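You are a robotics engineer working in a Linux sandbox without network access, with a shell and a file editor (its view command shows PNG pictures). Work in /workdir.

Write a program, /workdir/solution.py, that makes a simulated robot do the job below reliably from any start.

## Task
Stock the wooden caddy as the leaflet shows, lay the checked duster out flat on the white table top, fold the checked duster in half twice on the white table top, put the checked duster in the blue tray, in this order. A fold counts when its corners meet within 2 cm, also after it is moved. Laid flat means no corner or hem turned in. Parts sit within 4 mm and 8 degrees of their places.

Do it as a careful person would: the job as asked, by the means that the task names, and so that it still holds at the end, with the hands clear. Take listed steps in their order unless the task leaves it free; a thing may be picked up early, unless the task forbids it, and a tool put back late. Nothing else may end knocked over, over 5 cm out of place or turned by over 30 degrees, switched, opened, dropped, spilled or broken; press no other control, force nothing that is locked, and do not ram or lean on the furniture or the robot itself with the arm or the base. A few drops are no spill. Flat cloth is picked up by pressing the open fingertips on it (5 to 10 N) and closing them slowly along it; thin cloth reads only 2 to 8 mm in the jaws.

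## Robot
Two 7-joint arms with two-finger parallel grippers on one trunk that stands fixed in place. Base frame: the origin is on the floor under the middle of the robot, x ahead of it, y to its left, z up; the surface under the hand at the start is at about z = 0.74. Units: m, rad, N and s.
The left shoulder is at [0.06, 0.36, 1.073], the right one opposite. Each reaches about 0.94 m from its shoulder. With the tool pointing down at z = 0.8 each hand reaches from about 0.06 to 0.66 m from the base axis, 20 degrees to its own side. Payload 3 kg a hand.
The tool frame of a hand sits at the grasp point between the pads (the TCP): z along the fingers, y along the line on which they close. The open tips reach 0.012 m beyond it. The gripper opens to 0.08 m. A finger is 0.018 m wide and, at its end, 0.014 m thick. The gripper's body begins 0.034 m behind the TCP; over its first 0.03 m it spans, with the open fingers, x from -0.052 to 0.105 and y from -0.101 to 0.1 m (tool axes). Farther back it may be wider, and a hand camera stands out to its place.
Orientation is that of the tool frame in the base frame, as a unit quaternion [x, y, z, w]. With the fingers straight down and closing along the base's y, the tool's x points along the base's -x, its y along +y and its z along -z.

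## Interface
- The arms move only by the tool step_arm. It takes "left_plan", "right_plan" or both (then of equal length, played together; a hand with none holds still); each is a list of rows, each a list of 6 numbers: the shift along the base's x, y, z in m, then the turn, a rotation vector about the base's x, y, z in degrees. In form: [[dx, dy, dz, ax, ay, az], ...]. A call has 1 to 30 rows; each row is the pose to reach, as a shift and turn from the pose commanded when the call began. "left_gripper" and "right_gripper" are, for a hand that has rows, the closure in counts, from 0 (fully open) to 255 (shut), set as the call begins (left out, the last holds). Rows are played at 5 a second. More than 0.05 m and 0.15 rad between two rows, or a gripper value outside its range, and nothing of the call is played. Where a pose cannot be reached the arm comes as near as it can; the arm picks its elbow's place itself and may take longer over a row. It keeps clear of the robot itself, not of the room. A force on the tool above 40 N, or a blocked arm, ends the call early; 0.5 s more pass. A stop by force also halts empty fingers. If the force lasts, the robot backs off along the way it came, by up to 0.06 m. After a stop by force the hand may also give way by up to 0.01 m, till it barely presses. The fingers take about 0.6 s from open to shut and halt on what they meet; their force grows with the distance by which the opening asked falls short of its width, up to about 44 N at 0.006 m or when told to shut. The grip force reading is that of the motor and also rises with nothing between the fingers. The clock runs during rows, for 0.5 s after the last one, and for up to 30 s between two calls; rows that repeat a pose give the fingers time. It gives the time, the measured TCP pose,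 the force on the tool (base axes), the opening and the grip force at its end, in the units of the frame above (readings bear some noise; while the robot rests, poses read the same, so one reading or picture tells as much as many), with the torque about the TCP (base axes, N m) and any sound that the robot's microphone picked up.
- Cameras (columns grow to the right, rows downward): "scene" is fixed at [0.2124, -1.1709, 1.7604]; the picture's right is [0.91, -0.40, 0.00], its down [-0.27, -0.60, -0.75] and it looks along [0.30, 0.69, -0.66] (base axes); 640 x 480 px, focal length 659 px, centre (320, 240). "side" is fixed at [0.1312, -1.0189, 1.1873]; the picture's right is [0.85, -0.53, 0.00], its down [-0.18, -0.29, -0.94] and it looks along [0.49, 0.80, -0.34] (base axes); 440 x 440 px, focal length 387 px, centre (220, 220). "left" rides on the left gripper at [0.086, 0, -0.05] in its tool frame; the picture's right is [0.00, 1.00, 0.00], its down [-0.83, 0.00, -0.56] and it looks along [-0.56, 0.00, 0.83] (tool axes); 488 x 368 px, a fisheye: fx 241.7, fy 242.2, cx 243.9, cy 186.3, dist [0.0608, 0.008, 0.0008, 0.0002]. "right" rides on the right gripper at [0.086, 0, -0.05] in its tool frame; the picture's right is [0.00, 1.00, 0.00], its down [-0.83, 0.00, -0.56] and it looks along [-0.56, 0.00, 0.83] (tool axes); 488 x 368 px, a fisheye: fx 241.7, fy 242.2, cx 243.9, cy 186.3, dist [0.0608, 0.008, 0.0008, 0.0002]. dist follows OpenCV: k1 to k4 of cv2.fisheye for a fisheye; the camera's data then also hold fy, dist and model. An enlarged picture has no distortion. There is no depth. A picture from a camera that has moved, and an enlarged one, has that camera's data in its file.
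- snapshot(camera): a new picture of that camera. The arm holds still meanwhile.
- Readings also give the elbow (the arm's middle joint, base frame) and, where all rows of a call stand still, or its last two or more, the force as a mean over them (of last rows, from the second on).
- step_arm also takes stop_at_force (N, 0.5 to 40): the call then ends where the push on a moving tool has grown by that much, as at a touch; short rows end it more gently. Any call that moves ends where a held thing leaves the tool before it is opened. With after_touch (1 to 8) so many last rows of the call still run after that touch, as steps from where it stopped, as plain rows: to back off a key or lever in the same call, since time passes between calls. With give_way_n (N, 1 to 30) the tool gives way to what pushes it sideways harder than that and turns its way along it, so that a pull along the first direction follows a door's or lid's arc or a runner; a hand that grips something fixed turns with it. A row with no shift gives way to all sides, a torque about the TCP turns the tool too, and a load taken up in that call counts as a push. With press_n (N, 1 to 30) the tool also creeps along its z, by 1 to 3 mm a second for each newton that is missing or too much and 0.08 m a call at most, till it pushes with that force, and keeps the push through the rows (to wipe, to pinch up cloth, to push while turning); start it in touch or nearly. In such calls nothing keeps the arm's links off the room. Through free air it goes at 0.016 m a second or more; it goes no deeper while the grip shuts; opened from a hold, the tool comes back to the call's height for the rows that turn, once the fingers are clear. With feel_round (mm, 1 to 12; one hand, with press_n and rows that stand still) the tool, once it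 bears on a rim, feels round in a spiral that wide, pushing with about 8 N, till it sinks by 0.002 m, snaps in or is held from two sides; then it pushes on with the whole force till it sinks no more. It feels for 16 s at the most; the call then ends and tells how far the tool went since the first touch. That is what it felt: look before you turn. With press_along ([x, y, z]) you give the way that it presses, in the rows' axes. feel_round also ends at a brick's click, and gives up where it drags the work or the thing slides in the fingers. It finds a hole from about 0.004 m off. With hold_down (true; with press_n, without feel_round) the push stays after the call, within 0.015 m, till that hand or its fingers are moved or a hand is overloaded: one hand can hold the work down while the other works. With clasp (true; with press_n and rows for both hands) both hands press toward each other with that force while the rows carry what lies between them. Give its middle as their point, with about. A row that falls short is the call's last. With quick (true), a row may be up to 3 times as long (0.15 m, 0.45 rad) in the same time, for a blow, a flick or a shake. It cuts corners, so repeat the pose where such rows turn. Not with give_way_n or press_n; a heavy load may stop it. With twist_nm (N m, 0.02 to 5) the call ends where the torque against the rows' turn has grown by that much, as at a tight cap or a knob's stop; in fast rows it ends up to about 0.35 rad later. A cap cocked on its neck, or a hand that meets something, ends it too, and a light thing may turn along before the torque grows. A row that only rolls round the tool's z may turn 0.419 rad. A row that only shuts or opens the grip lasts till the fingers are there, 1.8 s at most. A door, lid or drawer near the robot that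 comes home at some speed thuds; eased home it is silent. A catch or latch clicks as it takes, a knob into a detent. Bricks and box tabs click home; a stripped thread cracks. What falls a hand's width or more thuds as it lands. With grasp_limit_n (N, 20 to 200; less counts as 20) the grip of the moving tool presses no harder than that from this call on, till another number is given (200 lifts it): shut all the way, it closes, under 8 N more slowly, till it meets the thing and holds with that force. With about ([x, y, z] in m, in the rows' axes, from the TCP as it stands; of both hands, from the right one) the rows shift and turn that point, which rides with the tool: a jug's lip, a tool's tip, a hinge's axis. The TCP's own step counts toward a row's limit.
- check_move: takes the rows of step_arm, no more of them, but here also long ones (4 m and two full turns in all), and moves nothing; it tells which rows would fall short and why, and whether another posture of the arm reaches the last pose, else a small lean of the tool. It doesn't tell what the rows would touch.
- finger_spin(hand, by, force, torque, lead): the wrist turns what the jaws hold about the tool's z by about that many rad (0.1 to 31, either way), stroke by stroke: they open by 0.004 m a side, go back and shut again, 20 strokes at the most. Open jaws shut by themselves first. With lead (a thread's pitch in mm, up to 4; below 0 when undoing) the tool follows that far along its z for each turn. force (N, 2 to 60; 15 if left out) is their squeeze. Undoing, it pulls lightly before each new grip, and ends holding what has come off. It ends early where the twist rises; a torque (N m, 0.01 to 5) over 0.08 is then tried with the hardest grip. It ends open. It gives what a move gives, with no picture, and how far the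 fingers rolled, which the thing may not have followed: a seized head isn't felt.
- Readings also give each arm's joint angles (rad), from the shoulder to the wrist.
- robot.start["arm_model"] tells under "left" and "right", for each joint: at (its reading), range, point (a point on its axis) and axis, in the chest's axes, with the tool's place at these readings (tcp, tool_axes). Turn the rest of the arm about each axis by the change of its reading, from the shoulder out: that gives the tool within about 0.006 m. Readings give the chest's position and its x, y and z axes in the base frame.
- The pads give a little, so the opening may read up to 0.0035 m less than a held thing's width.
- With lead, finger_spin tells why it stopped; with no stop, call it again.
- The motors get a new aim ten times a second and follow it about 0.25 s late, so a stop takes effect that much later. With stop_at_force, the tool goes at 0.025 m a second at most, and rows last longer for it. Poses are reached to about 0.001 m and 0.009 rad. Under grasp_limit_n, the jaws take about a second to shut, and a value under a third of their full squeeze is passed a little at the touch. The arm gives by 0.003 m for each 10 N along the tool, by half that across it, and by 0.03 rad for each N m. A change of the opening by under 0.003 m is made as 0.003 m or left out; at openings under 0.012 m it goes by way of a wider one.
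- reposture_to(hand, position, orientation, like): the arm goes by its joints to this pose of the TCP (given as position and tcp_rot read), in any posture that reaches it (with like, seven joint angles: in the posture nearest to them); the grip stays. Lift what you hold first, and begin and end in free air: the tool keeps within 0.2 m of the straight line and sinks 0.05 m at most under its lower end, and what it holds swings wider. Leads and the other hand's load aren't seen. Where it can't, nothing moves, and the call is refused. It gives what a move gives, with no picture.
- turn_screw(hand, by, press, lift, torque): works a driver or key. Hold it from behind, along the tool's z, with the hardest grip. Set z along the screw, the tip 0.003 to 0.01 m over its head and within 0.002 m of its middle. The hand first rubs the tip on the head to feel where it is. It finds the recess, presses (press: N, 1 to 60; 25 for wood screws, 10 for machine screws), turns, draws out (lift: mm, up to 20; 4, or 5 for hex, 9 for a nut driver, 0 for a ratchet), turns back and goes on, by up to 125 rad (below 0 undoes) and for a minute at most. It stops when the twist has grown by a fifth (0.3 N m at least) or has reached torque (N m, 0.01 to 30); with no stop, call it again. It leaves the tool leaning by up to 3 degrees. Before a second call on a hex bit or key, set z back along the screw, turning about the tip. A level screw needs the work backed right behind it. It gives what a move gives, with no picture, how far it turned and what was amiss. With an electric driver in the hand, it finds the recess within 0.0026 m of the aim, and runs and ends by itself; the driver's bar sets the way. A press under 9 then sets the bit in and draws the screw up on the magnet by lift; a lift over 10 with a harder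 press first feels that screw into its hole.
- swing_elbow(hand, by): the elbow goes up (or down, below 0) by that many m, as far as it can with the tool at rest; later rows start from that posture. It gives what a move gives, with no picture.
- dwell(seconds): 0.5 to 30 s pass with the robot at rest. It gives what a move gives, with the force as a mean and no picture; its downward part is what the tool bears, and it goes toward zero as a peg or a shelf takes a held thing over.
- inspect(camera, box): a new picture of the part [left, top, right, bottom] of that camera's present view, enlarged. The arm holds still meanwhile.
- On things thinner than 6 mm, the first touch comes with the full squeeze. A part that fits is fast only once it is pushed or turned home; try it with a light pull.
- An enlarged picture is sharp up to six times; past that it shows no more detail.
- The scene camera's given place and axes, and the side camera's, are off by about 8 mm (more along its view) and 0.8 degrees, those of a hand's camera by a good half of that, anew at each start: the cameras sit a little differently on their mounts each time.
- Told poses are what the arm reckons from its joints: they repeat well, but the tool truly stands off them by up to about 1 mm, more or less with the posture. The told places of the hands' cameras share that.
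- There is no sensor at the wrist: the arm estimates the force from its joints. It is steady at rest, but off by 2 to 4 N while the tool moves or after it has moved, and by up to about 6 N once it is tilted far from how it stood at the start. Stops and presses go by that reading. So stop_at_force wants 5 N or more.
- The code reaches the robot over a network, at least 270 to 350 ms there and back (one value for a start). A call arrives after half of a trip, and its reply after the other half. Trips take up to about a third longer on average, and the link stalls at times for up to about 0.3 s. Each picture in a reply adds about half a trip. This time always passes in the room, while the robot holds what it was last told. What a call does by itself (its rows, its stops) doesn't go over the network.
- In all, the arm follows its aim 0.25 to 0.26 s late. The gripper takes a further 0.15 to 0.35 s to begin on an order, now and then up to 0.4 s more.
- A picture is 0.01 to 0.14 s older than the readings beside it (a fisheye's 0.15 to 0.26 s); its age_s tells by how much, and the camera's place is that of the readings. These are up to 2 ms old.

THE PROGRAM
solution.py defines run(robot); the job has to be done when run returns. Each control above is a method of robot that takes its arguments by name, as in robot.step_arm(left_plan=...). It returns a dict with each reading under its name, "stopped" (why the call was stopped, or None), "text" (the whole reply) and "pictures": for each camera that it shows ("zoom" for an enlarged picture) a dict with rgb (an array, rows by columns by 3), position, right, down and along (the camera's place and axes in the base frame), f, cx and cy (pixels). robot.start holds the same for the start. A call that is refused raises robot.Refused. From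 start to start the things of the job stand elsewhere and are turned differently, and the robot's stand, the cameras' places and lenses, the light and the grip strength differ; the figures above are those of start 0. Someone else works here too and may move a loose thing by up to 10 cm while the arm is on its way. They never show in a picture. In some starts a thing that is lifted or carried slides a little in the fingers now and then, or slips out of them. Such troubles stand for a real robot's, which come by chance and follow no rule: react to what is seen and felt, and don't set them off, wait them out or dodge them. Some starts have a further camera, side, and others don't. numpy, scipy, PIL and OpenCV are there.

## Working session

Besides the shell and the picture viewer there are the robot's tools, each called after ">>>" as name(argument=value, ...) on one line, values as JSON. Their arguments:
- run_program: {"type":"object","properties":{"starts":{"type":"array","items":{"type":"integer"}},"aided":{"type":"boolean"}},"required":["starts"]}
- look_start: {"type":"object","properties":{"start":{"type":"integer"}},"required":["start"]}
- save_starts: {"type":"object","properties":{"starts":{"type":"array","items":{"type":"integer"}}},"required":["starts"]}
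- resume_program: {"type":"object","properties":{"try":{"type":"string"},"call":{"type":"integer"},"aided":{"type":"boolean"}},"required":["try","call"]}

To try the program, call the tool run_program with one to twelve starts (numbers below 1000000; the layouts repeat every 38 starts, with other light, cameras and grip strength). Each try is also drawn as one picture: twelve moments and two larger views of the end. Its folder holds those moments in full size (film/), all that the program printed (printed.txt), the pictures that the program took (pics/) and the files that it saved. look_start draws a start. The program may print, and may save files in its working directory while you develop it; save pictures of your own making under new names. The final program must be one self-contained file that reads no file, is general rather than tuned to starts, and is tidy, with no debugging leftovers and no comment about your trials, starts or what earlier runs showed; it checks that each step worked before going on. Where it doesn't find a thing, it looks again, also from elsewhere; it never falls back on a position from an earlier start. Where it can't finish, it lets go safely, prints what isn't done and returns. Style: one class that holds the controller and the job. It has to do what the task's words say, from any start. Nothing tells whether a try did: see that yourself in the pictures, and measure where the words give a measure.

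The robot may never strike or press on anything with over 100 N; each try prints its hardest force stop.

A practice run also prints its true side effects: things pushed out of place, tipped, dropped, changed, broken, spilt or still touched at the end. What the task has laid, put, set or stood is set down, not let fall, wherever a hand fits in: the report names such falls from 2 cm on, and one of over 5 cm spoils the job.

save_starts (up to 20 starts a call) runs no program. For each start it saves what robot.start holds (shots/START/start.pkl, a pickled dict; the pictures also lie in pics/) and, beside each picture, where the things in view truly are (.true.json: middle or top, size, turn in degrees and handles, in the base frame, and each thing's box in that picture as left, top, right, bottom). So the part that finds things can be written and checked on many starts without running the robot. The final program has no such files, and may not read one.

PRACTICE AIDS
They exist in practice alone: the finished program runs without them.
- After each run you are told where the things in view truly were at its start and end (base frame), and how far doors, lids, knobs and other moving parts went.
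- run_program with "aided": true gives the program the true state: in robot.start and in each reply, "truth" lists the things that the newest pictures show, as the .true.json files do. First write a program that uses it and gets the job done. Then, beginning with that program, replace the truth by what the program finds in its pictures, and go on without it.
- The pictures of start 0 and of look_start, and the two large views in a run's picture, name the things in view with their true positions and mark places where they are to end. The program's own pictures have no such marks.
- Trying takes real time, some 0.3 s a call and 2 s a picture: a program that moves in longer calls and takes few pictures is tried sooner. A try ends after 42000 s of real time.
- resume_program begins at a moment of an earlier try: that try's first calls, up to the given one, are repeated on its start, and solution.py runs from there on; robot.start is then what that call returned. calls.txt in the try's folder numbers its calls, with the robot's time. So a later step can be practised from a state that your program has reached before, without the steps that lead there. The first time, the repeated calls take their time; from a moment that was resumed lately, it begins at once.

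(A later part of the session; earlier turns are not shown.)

```bash
cd /workdir && cat src/f_stock.py
```

```text
    # ------------------------------------------------------------ stocking the caddy

    def plan_handling(self, hand, held, parts, spins, without=None, gaps=(0.0,), squeeze=0.0):
        """Plan the way straight down from carrying height to where a part rests as one of parts.

        held is the part's pose in the tool frame, spins are the turns about its axis to choose from.
        Where the hand does not fit, the way may end short by one of gaps, or pass low things closer by squeeze.
        Ways that were blocked cost more.
        """
        choices = []
        for part in parts:
            lift = max(CARRY_Z - hull_of(part, 0.0)[:, 2].min(), 0.05)
            for spin, short in grid(spins, gaps):
                low = pose_of(part) @ upright((0, 0, 0), spin) @ np.linalg.inv(held)
                if low[2, 2] < -0.5:
                    blocked = sum((np.abs(low - pose) < [0.3, 0.3, 0.3, 0.03]).all() for pose in self.blocked)
                    choices.append((150 * short + 3 * abs(low[2, 1]) + 3 * blocked,
                                    [shifted(low, up) for up in (lift, short + 0.03, short)]))
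        obstacles = np.array([block(self.table, TABLE_HALF, TABLE_Z - 0.001), *self.obstacles(without)])
        obstacles[(TABLE_Z < obstacles[:, 6]) & (obstacles[:, 6] < CARRY_Z), 5:] -= squeeze
        return self.plan({hand: choices}, span_of(part.shape, held) + JAW_PLAY, 0.002, obstacles) if choices else None

    def plan_seating(self, hand, held, step):
        """Plan the way of a held part down into its seat."""
        gaps = (0.0, 0.006, 0.011, 0.015) if step.shape is ROLL else (0.0, 0.005)
        return self.plan_handling(hand, held, [step._replace(spot=to_base(self.caddy, step.spot))], SPINS, gaps=gaps)

    def plan_standing(self, hand, held, step):
        """Plan the way of a held part down to stand on a free spot."""
        return self.plan_handling(hand, held, [step._replace(spot=self.free_spot())], SPINS, gaps=(0.0, 0.017))

    def plan_laying(self, hand, held, step):
        """Plan the way of a held part down to lie on a free spot, end on to the table's edge."""
        middle = self.free_spot() + [0, 0, step.shape.radius]
        parts = [step._replace(spot=middle - axis * step.shape.height / 2, axis=axis)
                 for axis in circle([0, 0, 0], 1, 24) if axis[:2] @ heading(self.table[2]) < -0.9]
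        return self.plan_handling(hand, held, parts, (0.0, np.pi))

    def free_spot(self):
        """A spot of the table with room about it, in easy reach of both hands."""
        spots = self.on_table(np.arange(-0.26, 0.1, 0.02), np.arange(-0.5, 0.6, 0.02), [0.0])[:, :2]
        inland = 0.7 * (TABLE_HALF - np.abs(to_local(self.table, spots))).min(1)
        room = np.min([inland, *(side_gap(obstacle, spots) for obstacle in self.obstacles())], 0)
        strain = sum(np.maximum(np.abs(length(spots - self.arms[hand]["points"][0, :2]) - 0.55) - 0.1, 0) for hand in HANDS)
        return at_height(spots[np.argmax(np.minimum(room, 0.15) - 0.3 * strain)], TABLE_Z)

    def plan_pick(self, part, step, ends):
        """Plan to take a part so that it can be put down for a step by the first of the planners ends that can.

        Gives the plan, the part's pose in the tool frame and that planner, or None.
        """
        versions = [part, flipped(part)] if part.shape.bore and not stands(part) else [part]
        for squeeze, end in itertools.product((0.0, 0.003, 0.006), ends):
            best, least = None, np.inf
            for (cost, grip), hand in itertools.product(grips_of(part) + makeshift_grips(part.shape) * (end == self.plan_laying), HANDS):
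                cost, held = cost + length(part.spot[:2] - self.arms[hand]["points"][0, :2]), np.linalg.inv(grip)
                pick = cost < least and self.plan_handling(hand, held, versions, SPINS, without=part, squeeze=squeeze)
                put = pick and end(hand, held, step)
                if put and cost + pick[hand]["cost"] + put[hand]["cost"] < least:
                    best, least = (pick, held, end), cost + pick[hand]["cost"] + put[hand]["cost"]
            if best:
                return best
        return None

    def plan_turn(self, wanted, step):
        """Plan to seat a part, or to set it down for a better grip or, if it is hemmed in, to set a neighbour aside.

        Gives the part to be taken and its step with what plan_pick gives, or None.
        """
        for part in sorted(self.loose, key=lambda other: length(other.spot - wanted.spot)):
            own = step if part[:2] == step[:2] else Part(*part[:3])
            ends = [self.plan_seating] * (own is step and stands(part)) + [self.plan_standing] + [self.plan_laying] * (not stands(part))
            found = length(part.spot - wanted.spot) < 0.14 and self.plan_pick(part, own, ends)
            if found:
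                return part, own, *found
        return None

    def locate(self, step, mishap):
        """A loose part of the sort that a step needs. After a mishap it is sought about that spot first."""
        known = [part for part in self.loose if part[:2] == step[:2]]
        if known and mishap is None:
            return min(known, key=lambda part: (stands(part), length(part.spot - self.free_spot())))
        for offset in (None, 0.0, 0.06, -0.06) if mishap is not None else (0.0, 0.06, -0.06):
            if offset is None:
                views = [view for view in [self.look_at(mishap, 0.3, slant=0.2)] if view is not None]
                for view in views:
                    self.follow_caddy(view)
            else:
                views = self.survey(offset)
                self.take_stock(views)
                self.loose = [part for part in self.loose if part[:2] != step[:2]]
            for spot in self.stray_spots(views, step.colour) if views else ():
                part = self.examine(step, spot, 0.5 if offset else 0.65)
                if part is not None:
                    self.loose = [other for other in self.loose if length(middle_of(other) - middle_of(part)) > 0.03]
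                    self.loose.append(part)
                    self.find_parts(views)
                    return part
        raise RuntimeError("it was not found")

    def holds(self, hand, shape):
        """Whether the jaws stand as wide as a part."""
        return min(2 * shape.radius, self.spans[hand]) - 0.0095 < self.opening(hand) < self.spans[hand] + 0.0035

    def pick_part(self, part, plan, held, sure=False):
        """Take up a part as planned. Gives its pose in the tool frame, or None if it seems to have been moved."""
        (hand, way), = plan.items()
        self.take_up(plan)
        if not sure:
            self.find_parts([self.look(hand)])
        shifts = [now.spot - part.spot for now in self.loose if now[:2] == part[:2]]
        if not shifts or length(shifts).min() > 0.005:
            return None
        top, near, low = (shifted(pose, level=min(shifts, key=length)) for pose in way["path"])
        self.spans[hand] = span_of(part.shape, held)
        self.move({hand: [top, near]}, opening=self.spans[hand] + JAW_PLAY)
        self.loose = [other for other in self.loose if length(middle_of(other) - middle_of(part)) > 0.012]
        if self.move({hand: [low]}, step=0.005, stop_at_force=8) and self.aim[hand][2, 3] > low[2, 3] + 0.004:
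            self.blocked.append(low)
            raise RuntimeError("the fingers met something on the way down")
        self.set_jaws([hand], 0.0, grasp_limit_n=30)
        if not self.holds(hand, part.shape):
            self.release(hand)
            raise RuntimeError("the fingers did not close on it")
        held = np.linalg.inv(self.pose(hand)) @ low @ held
        held[1, 3] = -held[1, 2] * part.shape.height / 2
        shell = [circle([0, 0, up], part.shape.radius - 0.007, 8) for up in (0.007, part.shape.height - 0.007)]
        self.load[hand] = np.insert(transform(held, np.vstack(shell)), 3, 0.009, 1)
        self.move({hand: [near, top]}, step=0.025)
        return held

    def follow_caddy(self, view):
        """The caddy's exact pose in a view that shows it, also if it has been moved; else None."""
        pose = self.fit_caddy(view)
        if pose is None:
            nearby = self.caddy + grid(*[np.arange(-0.12, 0.13, 0.015)] * 2, np.arange(-0.75, 0.8, 0.15))
            pose = self.fit_caddy(view) if self.find_caddy([view], nearby) else None
        return pose

    def held_pose(self, view, shape, held):
        """The pose of a held part in the tool frame, as the camera of that hand sees it; it may have slid."""
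        whole, expected = dict(view, image=view["whole"]), view["tool"] @ held
        steady, share = self.fit_part(whole, shape, expected, (0.002, 0.002, 0, 0, 0, 0))
        slid, slid_share = self.fit_part(whole, shape, expected, (0.004, 0.002, 0.004, 0, 0.1, 0), (14, 10, 6, 4, 2))
        print("  held", (np.linalg.inv(expected) @ steady)[:2, 3] * 1000, round(share, 2), (np.linalg.inv(expected) @ slid)[:3, 3] * 1000, np.degrees(slid[:2, 2]), round(slid_share, 2))  # dev
        return np.linalg.inv(view["tool"]) @ (slid if slid_share > max(share + 0.25, 0.55) else steady)

    def insert(self, hand, held, seat, mouth, short):
        """Lower a held part through the mouth of its seat, feeling for it if need be. Tells whether it went in."""
        for _ in range(3):
            miss = at_height(seat, mouth + 0.004) - (self.pose(hand) @ held)[:3, 3]
            if length(miss[:2]) < 0.001 and abs(miss[2]) < 0.003:
                break
            self.move({hand: [shifted(self.aim[hand], up, miss) for up in (0.0, miss[2])]}, 0.025, settle=1)
        for again in (False, True):
            if again and (self.pose(hand) @ held)[2, 3] > mouth - 0.003:
                self.move({hand: [self.aim[hand]]}, settle=2, press_n=8, feel_round=4, press_along=[0, 0, -1])
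            sink = (self.pose(hand) @ held)[2, 3] - seat[2] - short
            self.move({hand: [shifted(self.aim[hand], -sink)]}, 0.005, stop_at_force=7 + 7 * again)
            print("  left", ((self.pose(hand) @ held)[:3, 3] - seat) * 1000, short)  # dev
            if (self.pose(hand) @ held)[2, 3] < seat[2] + short + 0.005:
                return True
        return False

    def carry(self, hand, shape, plan):
        """Carry a held part to the start of a plan."""
        if plan is None:
            raise RuntimeError("the hand cannot put it there")
        self.take_up(plan)
        if not self.holds(hand, shape):
            raise RuntimeError("it slipped from the fingers")

    def seat_part(self, hand, held, step):
        """Set a held part in its seat, let go, and see that it sits there."""
        for attempt in range(4):
            plan, planned = self.plan_seating(hand, held, step), to_base(self.caddy, step.spot)
            self.carry(hand, step.shape, plan)
            view, before = self.look(hand), held
            self.note_held(view, held, step)  # dev
            caddy, held = self.follow_caddy(view), self.held_pose(view, step.shape, held)
            if caddy is None and attempt % 2 == 0:
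                self.take_stock(self.survey())
                continue
            caddy = upright([*self.caddy[:2], 0.0], self.caddy[2]) if caddy is None else caddy
            if length(transform(caddy, step.spot) - planned) < 0.008 and length(turn_between(before, held)) < 0.07:
                top, _, low = plan[hand]["path"]
                short = max((low @ before)[2, 3] - step.spot[2], 0.0)
                if self.insert(hand, held, transform(caddy, step.spot), step.shape.mouth, short):
                    break
                self.move({hand: [shifted(self.aim[hand], top[2, 3] - self.aim[hand][2, 3])]}, 0.02)
        else:
            raise RuntimeError("it would not go into its seat")
        self.release(hand)
        if not self.sits(self.look(hand), step):
            raise RuntimeError("it does not sit in its place")

    def sits(self, view, step):
        """Whether a view shows the top of a step's part just where it belongs."""
        self.fit_caddy(view)
        shape, seat = step.shape, upright(to_base(self.caddy, step.spot))
        strokes = np.vstack([rim([0, 0, shape.height], radius) for radius in (shape.radius, shape.bore) if radius])
        pose, share = fit_edges(view, strokes, seat, (0.002, 0.002, 0, 0, 0, 0))
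        face = transform(pose, circle([0, 0, shape.height], shape.radius - 0.004))
        filled = np.nan_to_num(sample(view, face, tint(view["whole"], step.colour))).mean()
        print("  sits", (pose - seat)[:2, 3] * 1000, share, filled)  # dev
        return (share > 0.28 or shape is ROLL) and filled > 0.25 and length((pose - seat)[:2, 3]) < 0.0035

    def set_down(self, hand, held, step, planner):
        """Set a held part down on the table, where the planner finds room. One that lies may roll, so it has to be sought."""
        plan = planner(hand, held, step)
        self.carry(hand, step.shape, plan)
        _, near, low = plan[hand]["path"]
        self.move({hand: [near, shifted(low, 0.012)]}, 0.025)
        self.move({hand: [shifted(low, -0.002)]}, 0.004, stop_at_force=6)
        self.release(hand)
        if planner == self.plan_standing:
            self.loose.append(step._replace(spot=at_height((low @ held)[:2, 3], TABLE_Z)))

    def empty_hand(self, hand, held, step, pick):
        """After a mishap, set a part that is still held on a free spot or else back where it was picked, and open the hand."""
        for planner in (self.plan_standing, self.plan_laying, lambda *_: pick):
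            if len(self.load[hand]) and self.holds(hand, step.shape):
                with suppress(RuntimeError):
                    self.rise(hand)
                    self.set_down(hand, held, step, planner)
        self.release(hand)
        self.set_jaws([hand], FULL_OPEN)

    def release(self, hand):
        """Let go of a part and rise clear of it."""
        self.set_jaws([hand], self.spans[hand] + JAW_PLAY)
        self.load[hand] = NO_LOAD
        self.rise(hand)

    def rise(self, hand):
        """Take a hand straight up till it is over all the things on the table."""
        if self.aim[hand][2, 3] < CARRY_Z + 0.03:
            self.move({hand: [shifted(self.aim[hand], CARRY_Z + 0.04 - self.aim[hand][2, 3])]}, 0.03)

    def shift_caddy(self, part):
        """Draw the caddy by its post away from a part that it hems in, but not so far that it is out of place."""
        shifts = circle([0, 0, 0], CADDY_LEEWAY, 24)[:, :2] - self.caddy_shift
        boards = to_base(self.caddy, along_sides(rectangle(BOARD_HALF))) + np.vstack([shifts, [0, 0]])[:, None]
        others = [thing for thing in self.obstacles() if not within(self.caddy, BOARD_HALF, thing[:2])]
        gaps = length(boards - middle_of(part)[:2]).min(1)
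        gains = (gaps - gaps[-1]) * (gap(others, at_height(boards, TABLE_Z + 0.002)).min(1) > 0.002)
        if gaps[-1] > 0.13 or gains.max() < 0.01:
            raise RuntimeError("no hand can get at it")
        post, shift = to_base(self.caddy, POST_XY), shifts[gains.argmax()]
        plan = self.cheapest(self.plan_pinches({hand: np.array([[*post, yaw, POST_Z - 0.005], [*post + shift, yaw, POST_Z + 0.025]])}, 0.046, pressed=())
                             for hand in HANDS for yaw in np.arange(0, np.pi, 0.4))
        if self.take_hold(plan, 0.046):
            self.nudge(dict.fromkeys(plan, shift), 0.005, stop_at_force=20)
            self.caddy, self.caddy_shift = self.caddy + [*shift, 0.0], self.caddy_shift + shift
        self.let_go(plan, 0.046)
        self.follow_caddy(self.look(*plan))

    def stock_part(self, step):
        """Bring a part into its seat: make room and regrip it where need be, and seek it again after a mishap."""
        mishap, doubted = None, np.zeros(3)
        for _ in range(16):
            part = self.locate(step, mishap)
            if part.axis[2] > 0.99 and length(part.spot - to_base(self.caddy, step.spot)) < 0.004:
                self.loose = [other for other in self.loose if other is not part]
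                break
            turn, mishap = self.plan_turn(part, step), None
            if turn is None:
                print("Trouble hemmed")  # dev
                self.shift_caddy(part)
                continue
            part, sort, plan, held, end = turn
            (hand,) = plan
            print("  plan", hand, part.colour, end.__name__, np.degrees(np.arccos(-held[2, 2])), span_of(part.shape, held))  # dev
            try:
                held = self.pick_part(part, plan, held, sure=length(part.spot - doubted) < 0.005)
                if held is None:
                    doubted = part.spot
                    self.loose = [other for other in self.loose if length(other.spot - part.spot) > 0.003]
                elif part.shape is POT and stands(part) and self.opening(hand) < 2 * POT.rims[0][0] + 0.0005:
                    self.turn_over(hand, part)
                elif end == self.plan_seating:
                    self.seat_part(hand, held, step)
                    break
                else:
                    self.set_down(hand, held, sort, end)
            except RuntimeError as trouble:
                print(f"Trouble with the {part.colour} {part.shape.name}: {trouble}")
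                self.note_trouble(part)  # dev
                self.empty_hand(hand, held, sort, plan)
            mishap = self.aim[hand][:3, 3] if self.missing(*step[:2]) > 0 else None
        else:
            raise RuntimeError("it kept going astray")
        self.seated.append(step)

    def turn_over(self, hand, part):
        """Put back a pot whose slim end has shown that it stands on its lid, so that it can be turned."""
        self.move({hand: [shifted(self.aim[hand], TABLE_Z + POT.grip + 0.012 - self.aim[hand][2, 3])]}, 0.025)
        self.move({hand: [shifted(self.aim[hand], -0.014)]}, 0.004, stop_at_force=6)
        self.release(hand)
        self.loose.append(flipped(part))
```

```bash
cd /workdir && grep -n -v "^#" runs/118_start277/log.txt | cut -c1-220 | tail -40; echo; grep -n -v "^#" runs/118_start282/log.txt | cut -c1-200 | tail -22
```

```text
42:  plan left green plan_seating 0.0 0.044
52:  held [-0.4772 -0.0857] 0.36 [ 1.2817  0.1436 -1.1479] [-2.4626  2.2266] 0.58
55:  left [0.0362 0.4732 0.0022] 0.0
59:  sits [-0.1829  0.6619] 0.6625 1.0
60:  plan left yellow plan_seating 0.0 0.044
70:  held [-0.011  -0.4023] 0.39 [ 1.9867 -0.0916 -1.3268] [0.0472 3.4363] 0.57
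73:  left [ 0.2656 -0.5524  0.1006] 0.0
77:  sits [ 0.4928 -0.2856] 0.7 1.0
78:  plan left red plan_seating 14.323944878270593 0.04399999999999999
87:  held [-1.2548 -0.2112] 0.29 [-4.509   0.6067  0.8188] [-0.836   4.6332] 0.57
91:  SLID [ 3.1458 -1.1436 -1.2287] 5
92:  held [0.4433 0.0161] 0.33 [ 0.2821 -2.1308  0.2807] [-0.1556  0.3825] 0.58
95:  left [ 0.2414 -0.3199  2.2197] 0.0
99:  sits [-0.198   0.2837] 0.65 1.0
100:  plan left white plan_seating 0.0 0.044
110:  held [-1.0442 -0.2537] 0.36 [ 0.9915 -0.8111 -1.2731] [-0.632   3.0921] 0.58
113:  left [-0.291   0.6171  0.202 ] 0.0
117:  sits [-0.5023 -0.1976] 0.6875 1.0
118:  plan left yellow plan_seating 45.836623610465864 0.036
127:  held [-0.7948 -0.3173] 0.3 [ 4.2809 -0.1281 -3.0258] [ 5.742  -1.9768] 0.7
128:Trouble REFUSED reposture_to was refused: it found no way there; nothing moved left [-0.572  0.814  0.887  1.887  1.16   0.106  1.067]
130:Trouble REFUSED reposture_to was refused: it found no way there; nothing moved left [-0.572  0.814  0.887  1.887  1.16   0.106  1.067]
132:Trouble REFUSED reposture_to was refused: it found no way there; nothing moved left [-0.302  0.663  0.551  1.854  1.466  0.304  0.945]
134:Trouble REFUSED reposture_to was refused: it found no way there; nothing moved left [-0.635  0.868  0.961  1.912  1.004  0.049  1.166]
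136:Trouble with the yellow pot: the arms have no free way
138:  TRUTH [([0.483, 0.387, 0.941], 0)]
140:Trouble REFUSED reposture_to was refused: it found no way there; nothing moved left [-0.561  0.283  0.642  2.528 -0.932  0.191 -2.081]
145:  MOVED yellow terminal pot [0.459, 0.403, 0.053] [0.462, 0.405, 0.024] -56.0 -56.0 tilt 0
182:STAGE stock FAILED the yellow pot: it was not found

173:  held [ 0.1202 -0.1882] 0.82 [-0.3916 -0.2691 -0.1742] [ 1.4992 -2.7872] 0.7
176:  left [0.4946 0.016  9.0976] 0.0
179:  left [ 0.5565 -0.2629  0.2013] 0.0
183:  sits [-0.5273  0.4946] 0.525 1.0
184:  plan left amber plan_seating 0.0 0.054
193:  held [0.1758 0.3211] 0.76 [-0.2309  0.3574  0.2597] [ 0.0354 -0.1618] 0.77
196:  left [-0.1524  0.1528 10.5001] 0.01100000000000001
200:  sits [ 0.1358 -0.5423] 0.4 0.99926883
201:  plan left amber plan_seating 14.323944878270593 0.053999999999999986
210:  held [0.0369 0.2556] 0.77 [-0.0299  0.2588  0.0161] [0.2043 0.0023] 0.77
214:  left [0.0659 0.4754 0.3   ] 0.0
218:  sits [-0.0267  0.3193] 0.4 1.0
219:  plan left amber plan_seating 28.647889756541193 0.053999999999999986
227:Trouble with the amber tape roll: the fingers did not close on it
229:  TRUTH [([0.761, 0.318, 0.767], 0), ([0.517, 0.496, 0.749], 0), ([0.761, 0.318, 0.786], 0)]
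234:  stray spot [0.5011 0.4823 0.768 ] 0.5822216790072837
244:  STRAY TRUTH [([0.761, 0.318, 0.767], 0), ([0.517, 0.496, 0.749], 0), ([0.761, 0.318, 0.786], 0)]
245:  stray [0.5174 0.4958 0.7496] [-0.0048  0.0197  0.9998] [0.9903 0.9894 0.988  0.9851]
246:  plan left amber plan_seating 14.323944878270593 0.053999999999999986
253:Trouble with the amber tape roll: stopped in row 5 (left hand): the held thing left the tool; the commanded pose is now the measured one
255:  TRUTH [([0.761, 0.318, 0.767], 0), ([0.198, 0.561, 0.021], 21), ([0.761, 0.318, 0.786], 0)]
291:STAGE stock FAILED the amber tape roll: it was not found
```

```bash
cd /workdir && sed -n 118,146p runs/118_start277/log.txt | cut -c1-170; echo; sed -n 219,256p runs/118_start282/log.txt | cut -c1-200; echo;  grep -n -v "^#" runs/118_start267/log.txt | cut -c1-170 | sed -n '/blue/,/amber/p' | head -40
```

```text
  plan left yellow plan_seating 45.836623610465864 0.036
#100 180.5/185 repo  l n0 p[0.9466, 0.3821, 0.8807] f[0.8, -3.2, 1.9] w0.0546 dq 0.04 
#101 180.5/186 snap left  
#102 183.0/188 step  l n3 p[0.9459, 0.3833, 0.813] f[2.7, -2.8, 0.0] w0.0466  
#103 185.3/189 step  l n7 p[0.9464, 0.3831, 0.7831] f[1.7, -2.8, 2.3] w0.0466  stop_at_force 
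#104 186.7/190 step  l n1 p[0.9464, 0.3832, 0.7831] f[1.9, -2.7, 2.4] w0.0347  
#105 188.5/192 step  l n5 p[0.9458, 0.3837, 0.8805] f[2.3, -3.8, 0.8] w0.0347  
#106 191.7/195 repo  l n0 p[0.745, 0.2132, 0.881] f[2.8, -2.6, 0.5] w0.0347 dq 0.14 
#107 191.7/196 snap left  
  held [-0.7948 -0.3173] 0.3 [ 4.2809 -0.1281 -3.0258] [ 5.742  -1.9768] 0.7
Trouble REFUSED reposture_to was refused: it found no way there; nothing moved left [-0.572  0.814  0.887  1.887  1.16   0.106  1.067]
#108 195.3/199 step  l n4 p[0.6793, 0.2566, 0.9012] f[2.9, -2.8, -0.4] w0.0347 r n4 p[0.3318, -0.5473, 1.0599] f[0.2, -1.2, 0.9] w0.08  
Trouble REFUSED reposture_to was refused: it found no way there; nothing moved left [-0.572  0.814  0.887  1.887  1.16   0.106  1.067]
#109 198.2/202 step  l n4 p[0.6119, 0.3003, 0.9209] f[3.3, -2.9, -0.5] w0.0347 r n4 p[0.3323, -0.5464, 1.0799] f[1.1, 0.3, -0.1] w0.08  
Trouble REFUSED reposture_to was refused: it found no way there; nothing moved left [-0.302  0.663  0.551  1.854  1.466  0.304  0.945]
#110 201.1/205 step  l n4 p[0.5457, 0.3457, 0.9409] f[1.7, -2.1, 0.7] w0.0347 r n4 p[0.3323, -0.5463, 1.0998] f[0.1, 0.4, 0.1] w0.08  
Trouble REFUSED reposture_to was refused: it found no way there; nothing moved left [-0.635  0.868  0.961  1.912  1.004  0.049  1.166]
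#111 204.6/208 step  l n4 p[0.4783, 0.3895, 0.9616] f[2.4, -2.2, 0.1] w0.0347 r n4 p[0.3322, -0.5461, 1.12] f[0.8, 0.4, 0.7] w0.08  
Trouble with the yellow pot: the arms have no free way
#112 204.6/209 snap scene  
  TRUTH [([0.483, 0.387, 0.941], 0)]
#113 206.6/211 repo  r n0 p[0.3323, -0.5468, 1.0397] f[-0.2, -0.1, 1.2] w0.08 dq 0.02 
Trouble REFUSED reposture_to was refused: it found no way there; nothing moved left [-0.561  0.283  0.642  2.528 -0.932  0.191 -2.081]
#114 208.9/213 step  l n4 p[0.4543, 0.4056, 0.9684] f[2.8, -4.1, 0.9] w0.0347 r n4 p[0.3323, -0.5462, 1.053] f[-0.8, -0.1, -0.1] w0.08  
#115 210.1/214 repo  r n0 p[0.3324, -0.5464, 1.0395] f[-0.2, -0.6, 2.4] w0.08 dq 0.03 
#116 211.6/215 step  l n4 p[0.4544, 0.4055, 0.9683] f[1.8, -4.0, 0.5] w0.0347 r n4 p[0.332, -0.5462, 1.0467] f[-0.8, 0.2, 0.6] w0.08  
#117 212.8/216 step  l n1 p[0.4543, 0.4056, 0.9683] f[2.0, -3.7, 1.2] w0.0467  
  MOVED yellow terminal pot [0.459, 0.403, 0.053] [0.462, 0.405, 0.024] -56.0 -56.0 tilt 0
#118 214.3/217 step  l n1 p[0.4543, 0.4055, 0.9683] f[1.9, -4.0, 1.2] w0.0798  

  plan left amber plan_seating 28.647889756541193 0.053999999999999986
#176 320.6/339 repo  l n0 p[0.5919, 0.5094, 0.86] f[0.4, -3.4, -0.2] w0.065 dq 0.01 
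#177 320.6/340 snap left  
#178 322.6/342 step  l n3 p[0.5917, 0.5092, 0.7905] f[1.0, -2.0, 1.4] w0.065  
#179 324.8/343 step  l n7 p[0.5913, 0.5091, 0.7601] f[0.9, -2.1, 1.0] w0.065  stop_at_force 
#180 326.6/344 step  l n1 p[0.5912, 0.5092, 0.76] f[0.9, -2.1, 1.0] w0.0  
#181 328.3/345 step  l n1 p[0.5912, 0.5092, 0.76] f[0.9, -2.1, 1.0] w0.0653  
#182 330.1/347 step  l n5 p[0.5911, 0.509, 0.8803] f[1.5, 0.3, -0.7] w0.0653  
Trouble with the amber tape roll: the fingers did not close on it
#183 330.1/348 snap scene  
  TRUTH [([0.761, 0.318, 0.767], 0), ([0.517, 0.496, 0.749], 0), ([0.761, 0.318, 0.786], 0)]
#184 331.6/349 step  l n1 p[0.5912, 0.5092, 0.88] f[1.5, 0.2, -0.7] w0.0653  
#185 332.8/350 step  l n1 p[0.5912, 0.5092, 0.88] f[1.5, 0.3, -0.7] w0.0799  
#186 335.7/352 repo  l n0 p[0.4778, 0.4385, 1.0077] f[1.5, -0.9, 1.1] w0.0799 dq 0.00 
#187 335.7/353 snap left  
  stray spot [0.5011 0.4823 0.768 ] 0.5822216790072837
#188 337.8/354 repo  l n0 p[0.4643, 0.4465, 0.9139] f[-0.3, 0.0, 1.1] w0.0799 dq 0.05 
#189 337.8/355 snap left  
#190 337.8/357 insp left  
#191 340.4/358 repo  l n0 p[0.4283, 0.4454, 0.9229] f[-0.9, -1.2, 0.7] w0.0799 dq 0.02 
#192 340.4/359 snap left  
#193 340.4/360 insp left  
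#194 344.6/362 repo  l n0 p[0.5084, 0.401, 0.9231] f[0.5, -2.4, 0.1] w0.0799 dq 0.11 
#195 344.6/363 snap left  
#196 344.6/364 insp left  
  STRAY TRUTH [([0.761, 0.318, 0.767], 0), ([0.517, 0.496, 0.749], 0), ([0.761, 0.318, 0.786], 0)]
  stray [0.5174 0.4958 0.7496] [-0.0048  0.0197  0.9998] [0.9903 0.9894 0.988  0.9851]
  plan left amber plan_seating 14.323944878270593 0.053999999999999986
#197 348.5/368 repo  l n0 p[0.5179, 0.4964, 0.8597] f[-1.1, -1.6, 0.7] w0.0799 dq 0.07 
#198 348.5/369 snap left  
#199 350.4/370 step  l n3 p[0.5167, 0.4946, 0.7903] f[1.8, -0.1, 1.4] w0.065  
#200 352.6/371 step  l n7 p[0.5166, 0.4951, 0.7604] f[-0.1, -0.6, 0.1] w0.065  stop_at_force 
#201 354.6/373 step  l n1 p[0.5166, 0.495, 0.7604] f[-0.1, -0.6, 0.1] w0.0521  
#202 356.7/375 step  l n5 p[0.5171, 0.4946, 0.8602] f[0.8, -0.6, -0.8] w0.0  stopped in row 5 (left hand): the held thing left the tool; the commanded pose is now the measured one
Trouble with the amber tape roll: stopped in row 5 (left hand): the held thing left the tool; the commanded pose is now the measured one
#203 356.7/376 snap scene  
  TRUTH [([0.761, 0.318, 0.767], 0), ([0.198, 0.561, 0.021], 21), ([0.761, 0.318, 0.786], 0)]
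#204 358.8/377 step  l n1 p[0.5171, 0.4948, 0.86] f[0.7, -0.7, -0.9] w0.0647  

177:  plan left blue plan_seating 0.0 0.036
186:  held [ 0.1903 -0.2612] 0.82 [-0.2997 -0.1914 -0.084 ] [ 1.3861 -2.2431] 0.73
188:  MOVED blue terminal pot [0.752, 0.139, 0.786] [0.752, 0.139, 0.771] -80.0 -80.0 tilt 0
190:  left [-0.8085  0.1443  0.4007] 0.0
194:  sits [-0.7148  0.2252] 0.55 1.0
195:  plan left amber plan_seating 0.0 0.054
290:  MOVED blue tray [0.64, -0.532, 0.757] [0.491, -0.631, 0.758] -87.0 -100.0 tilt 0
299:  DUSTER 1 [[0.574, -0.076], [0.688, -0.132], [0.79, -0.191], [0.66, -0.113]] adj [127. 118. 165. 113.] 0.82 0.17
300:  lies [-191.  -79. -235.  -98.   79.   62.] [-0.14 -0.49  0.18 -0.45]
301:  holds
302:  lay 0.62 right [ 0.5487 -0.3978 -1.563 ] on inf 0.1
303:  act tr
313:  MOVED checked duster [0.541, -0.193, 0.76] [0.541, -0.228, 0.754] None None tilt None
320:  DUSTER 2 [[0.551, -0.003], [0.549, -0.099], [0.557, -0.424], [0.565, -0.359]] adj [ 96. 325.  65. 356.] 0.788 0.39
321:  lies [  -9.  -65.  -52. -111.   72.   59.] [-0.09 -0.22 -0.66  0.27]
322:  holds 0.79 0.76 1.01
323:  lay 1.13 left right [ 0.7383 -0.1864 -0.1668] in inf 0.6
324:  act H1.0 [ 0.7383 -0.1864 -0.1668]
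336:  taut 0.388
338:  MOVED checked duster [0.673, -0.159, 0.765] [0.722, -0.167, 0.752] None None tilt None
346:  DUSTER 3 [[0.777, 0.063], [0.65, -0.019], [0.698, -0.385], [0.605, -0.295]] adj [152. 369. 130. 397.] 0.771 0.45
347:  lies [140.  93.  10.  30. 244. 213.] [-0.1  -0.32 -0.06  0.34]
348:  holds 0.55 0.60 0.72 0.29 1.14 1.07
349:  lay 1.28 left right [ 0.7744 -0.1113 -0.1668] in inf 0.1
350:  act H1.1 [ 0.7744 -0.1113 -0.1668]
363:  taut 0.368
365:  MOVED checked duster [0.695, -0.068, 0.752] [0.744, -0.075, 0.748] None None tilt None
381:  DUSTER 4 [[0.613, 0.058], [0.823, 0.095], [0.578, -0.134], [0.752, -0.298]] adj [214. 336. 239. 382.] 0.776 0.53
382:  lies [-188.  -58.   49.  -54.   25.   39.] [ 0.09 -0.18  0.13  0.57]
383:  holds 0.64 1.22 1.11 1.17 0.70 1.03
384:  lay 1.09 left right [ 0.7366 -0.1658 -0.1668] in inf 0.5
385:  act H1.2 [ 0.7366 -0.1658 -0.1668]
397:  taut 0.336
399:  MOVED checked duster [0.587, -0.153, 0.749] [0.633, -0.16, 0.744] None None tilt None
407:  DUSTER 5 [[0.769, 0.025], [0.522, 0.065], [0.457, -0.34], [0.709, -0.348]] adj [250. 410. 252. 378.] 0.758 0.89
408:  lies [  1. -21.   1. -23.   9.  10.] [ 1.05 -0.97  0.69  0.88]
409:  holds 2.85W 2.66W 2.21W 2.40W 1.44 1.59W 2.08 3.02W 0.89 0.36 1.18 1.16 0.35 1.52
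410:  lay 0.43 left right [ 0.3535 -0.1419  2.9748] out inf 0.5
411:  act W3.0 [ 0.3535 -0.1419  2.9748]
423:  taut 0.346
```

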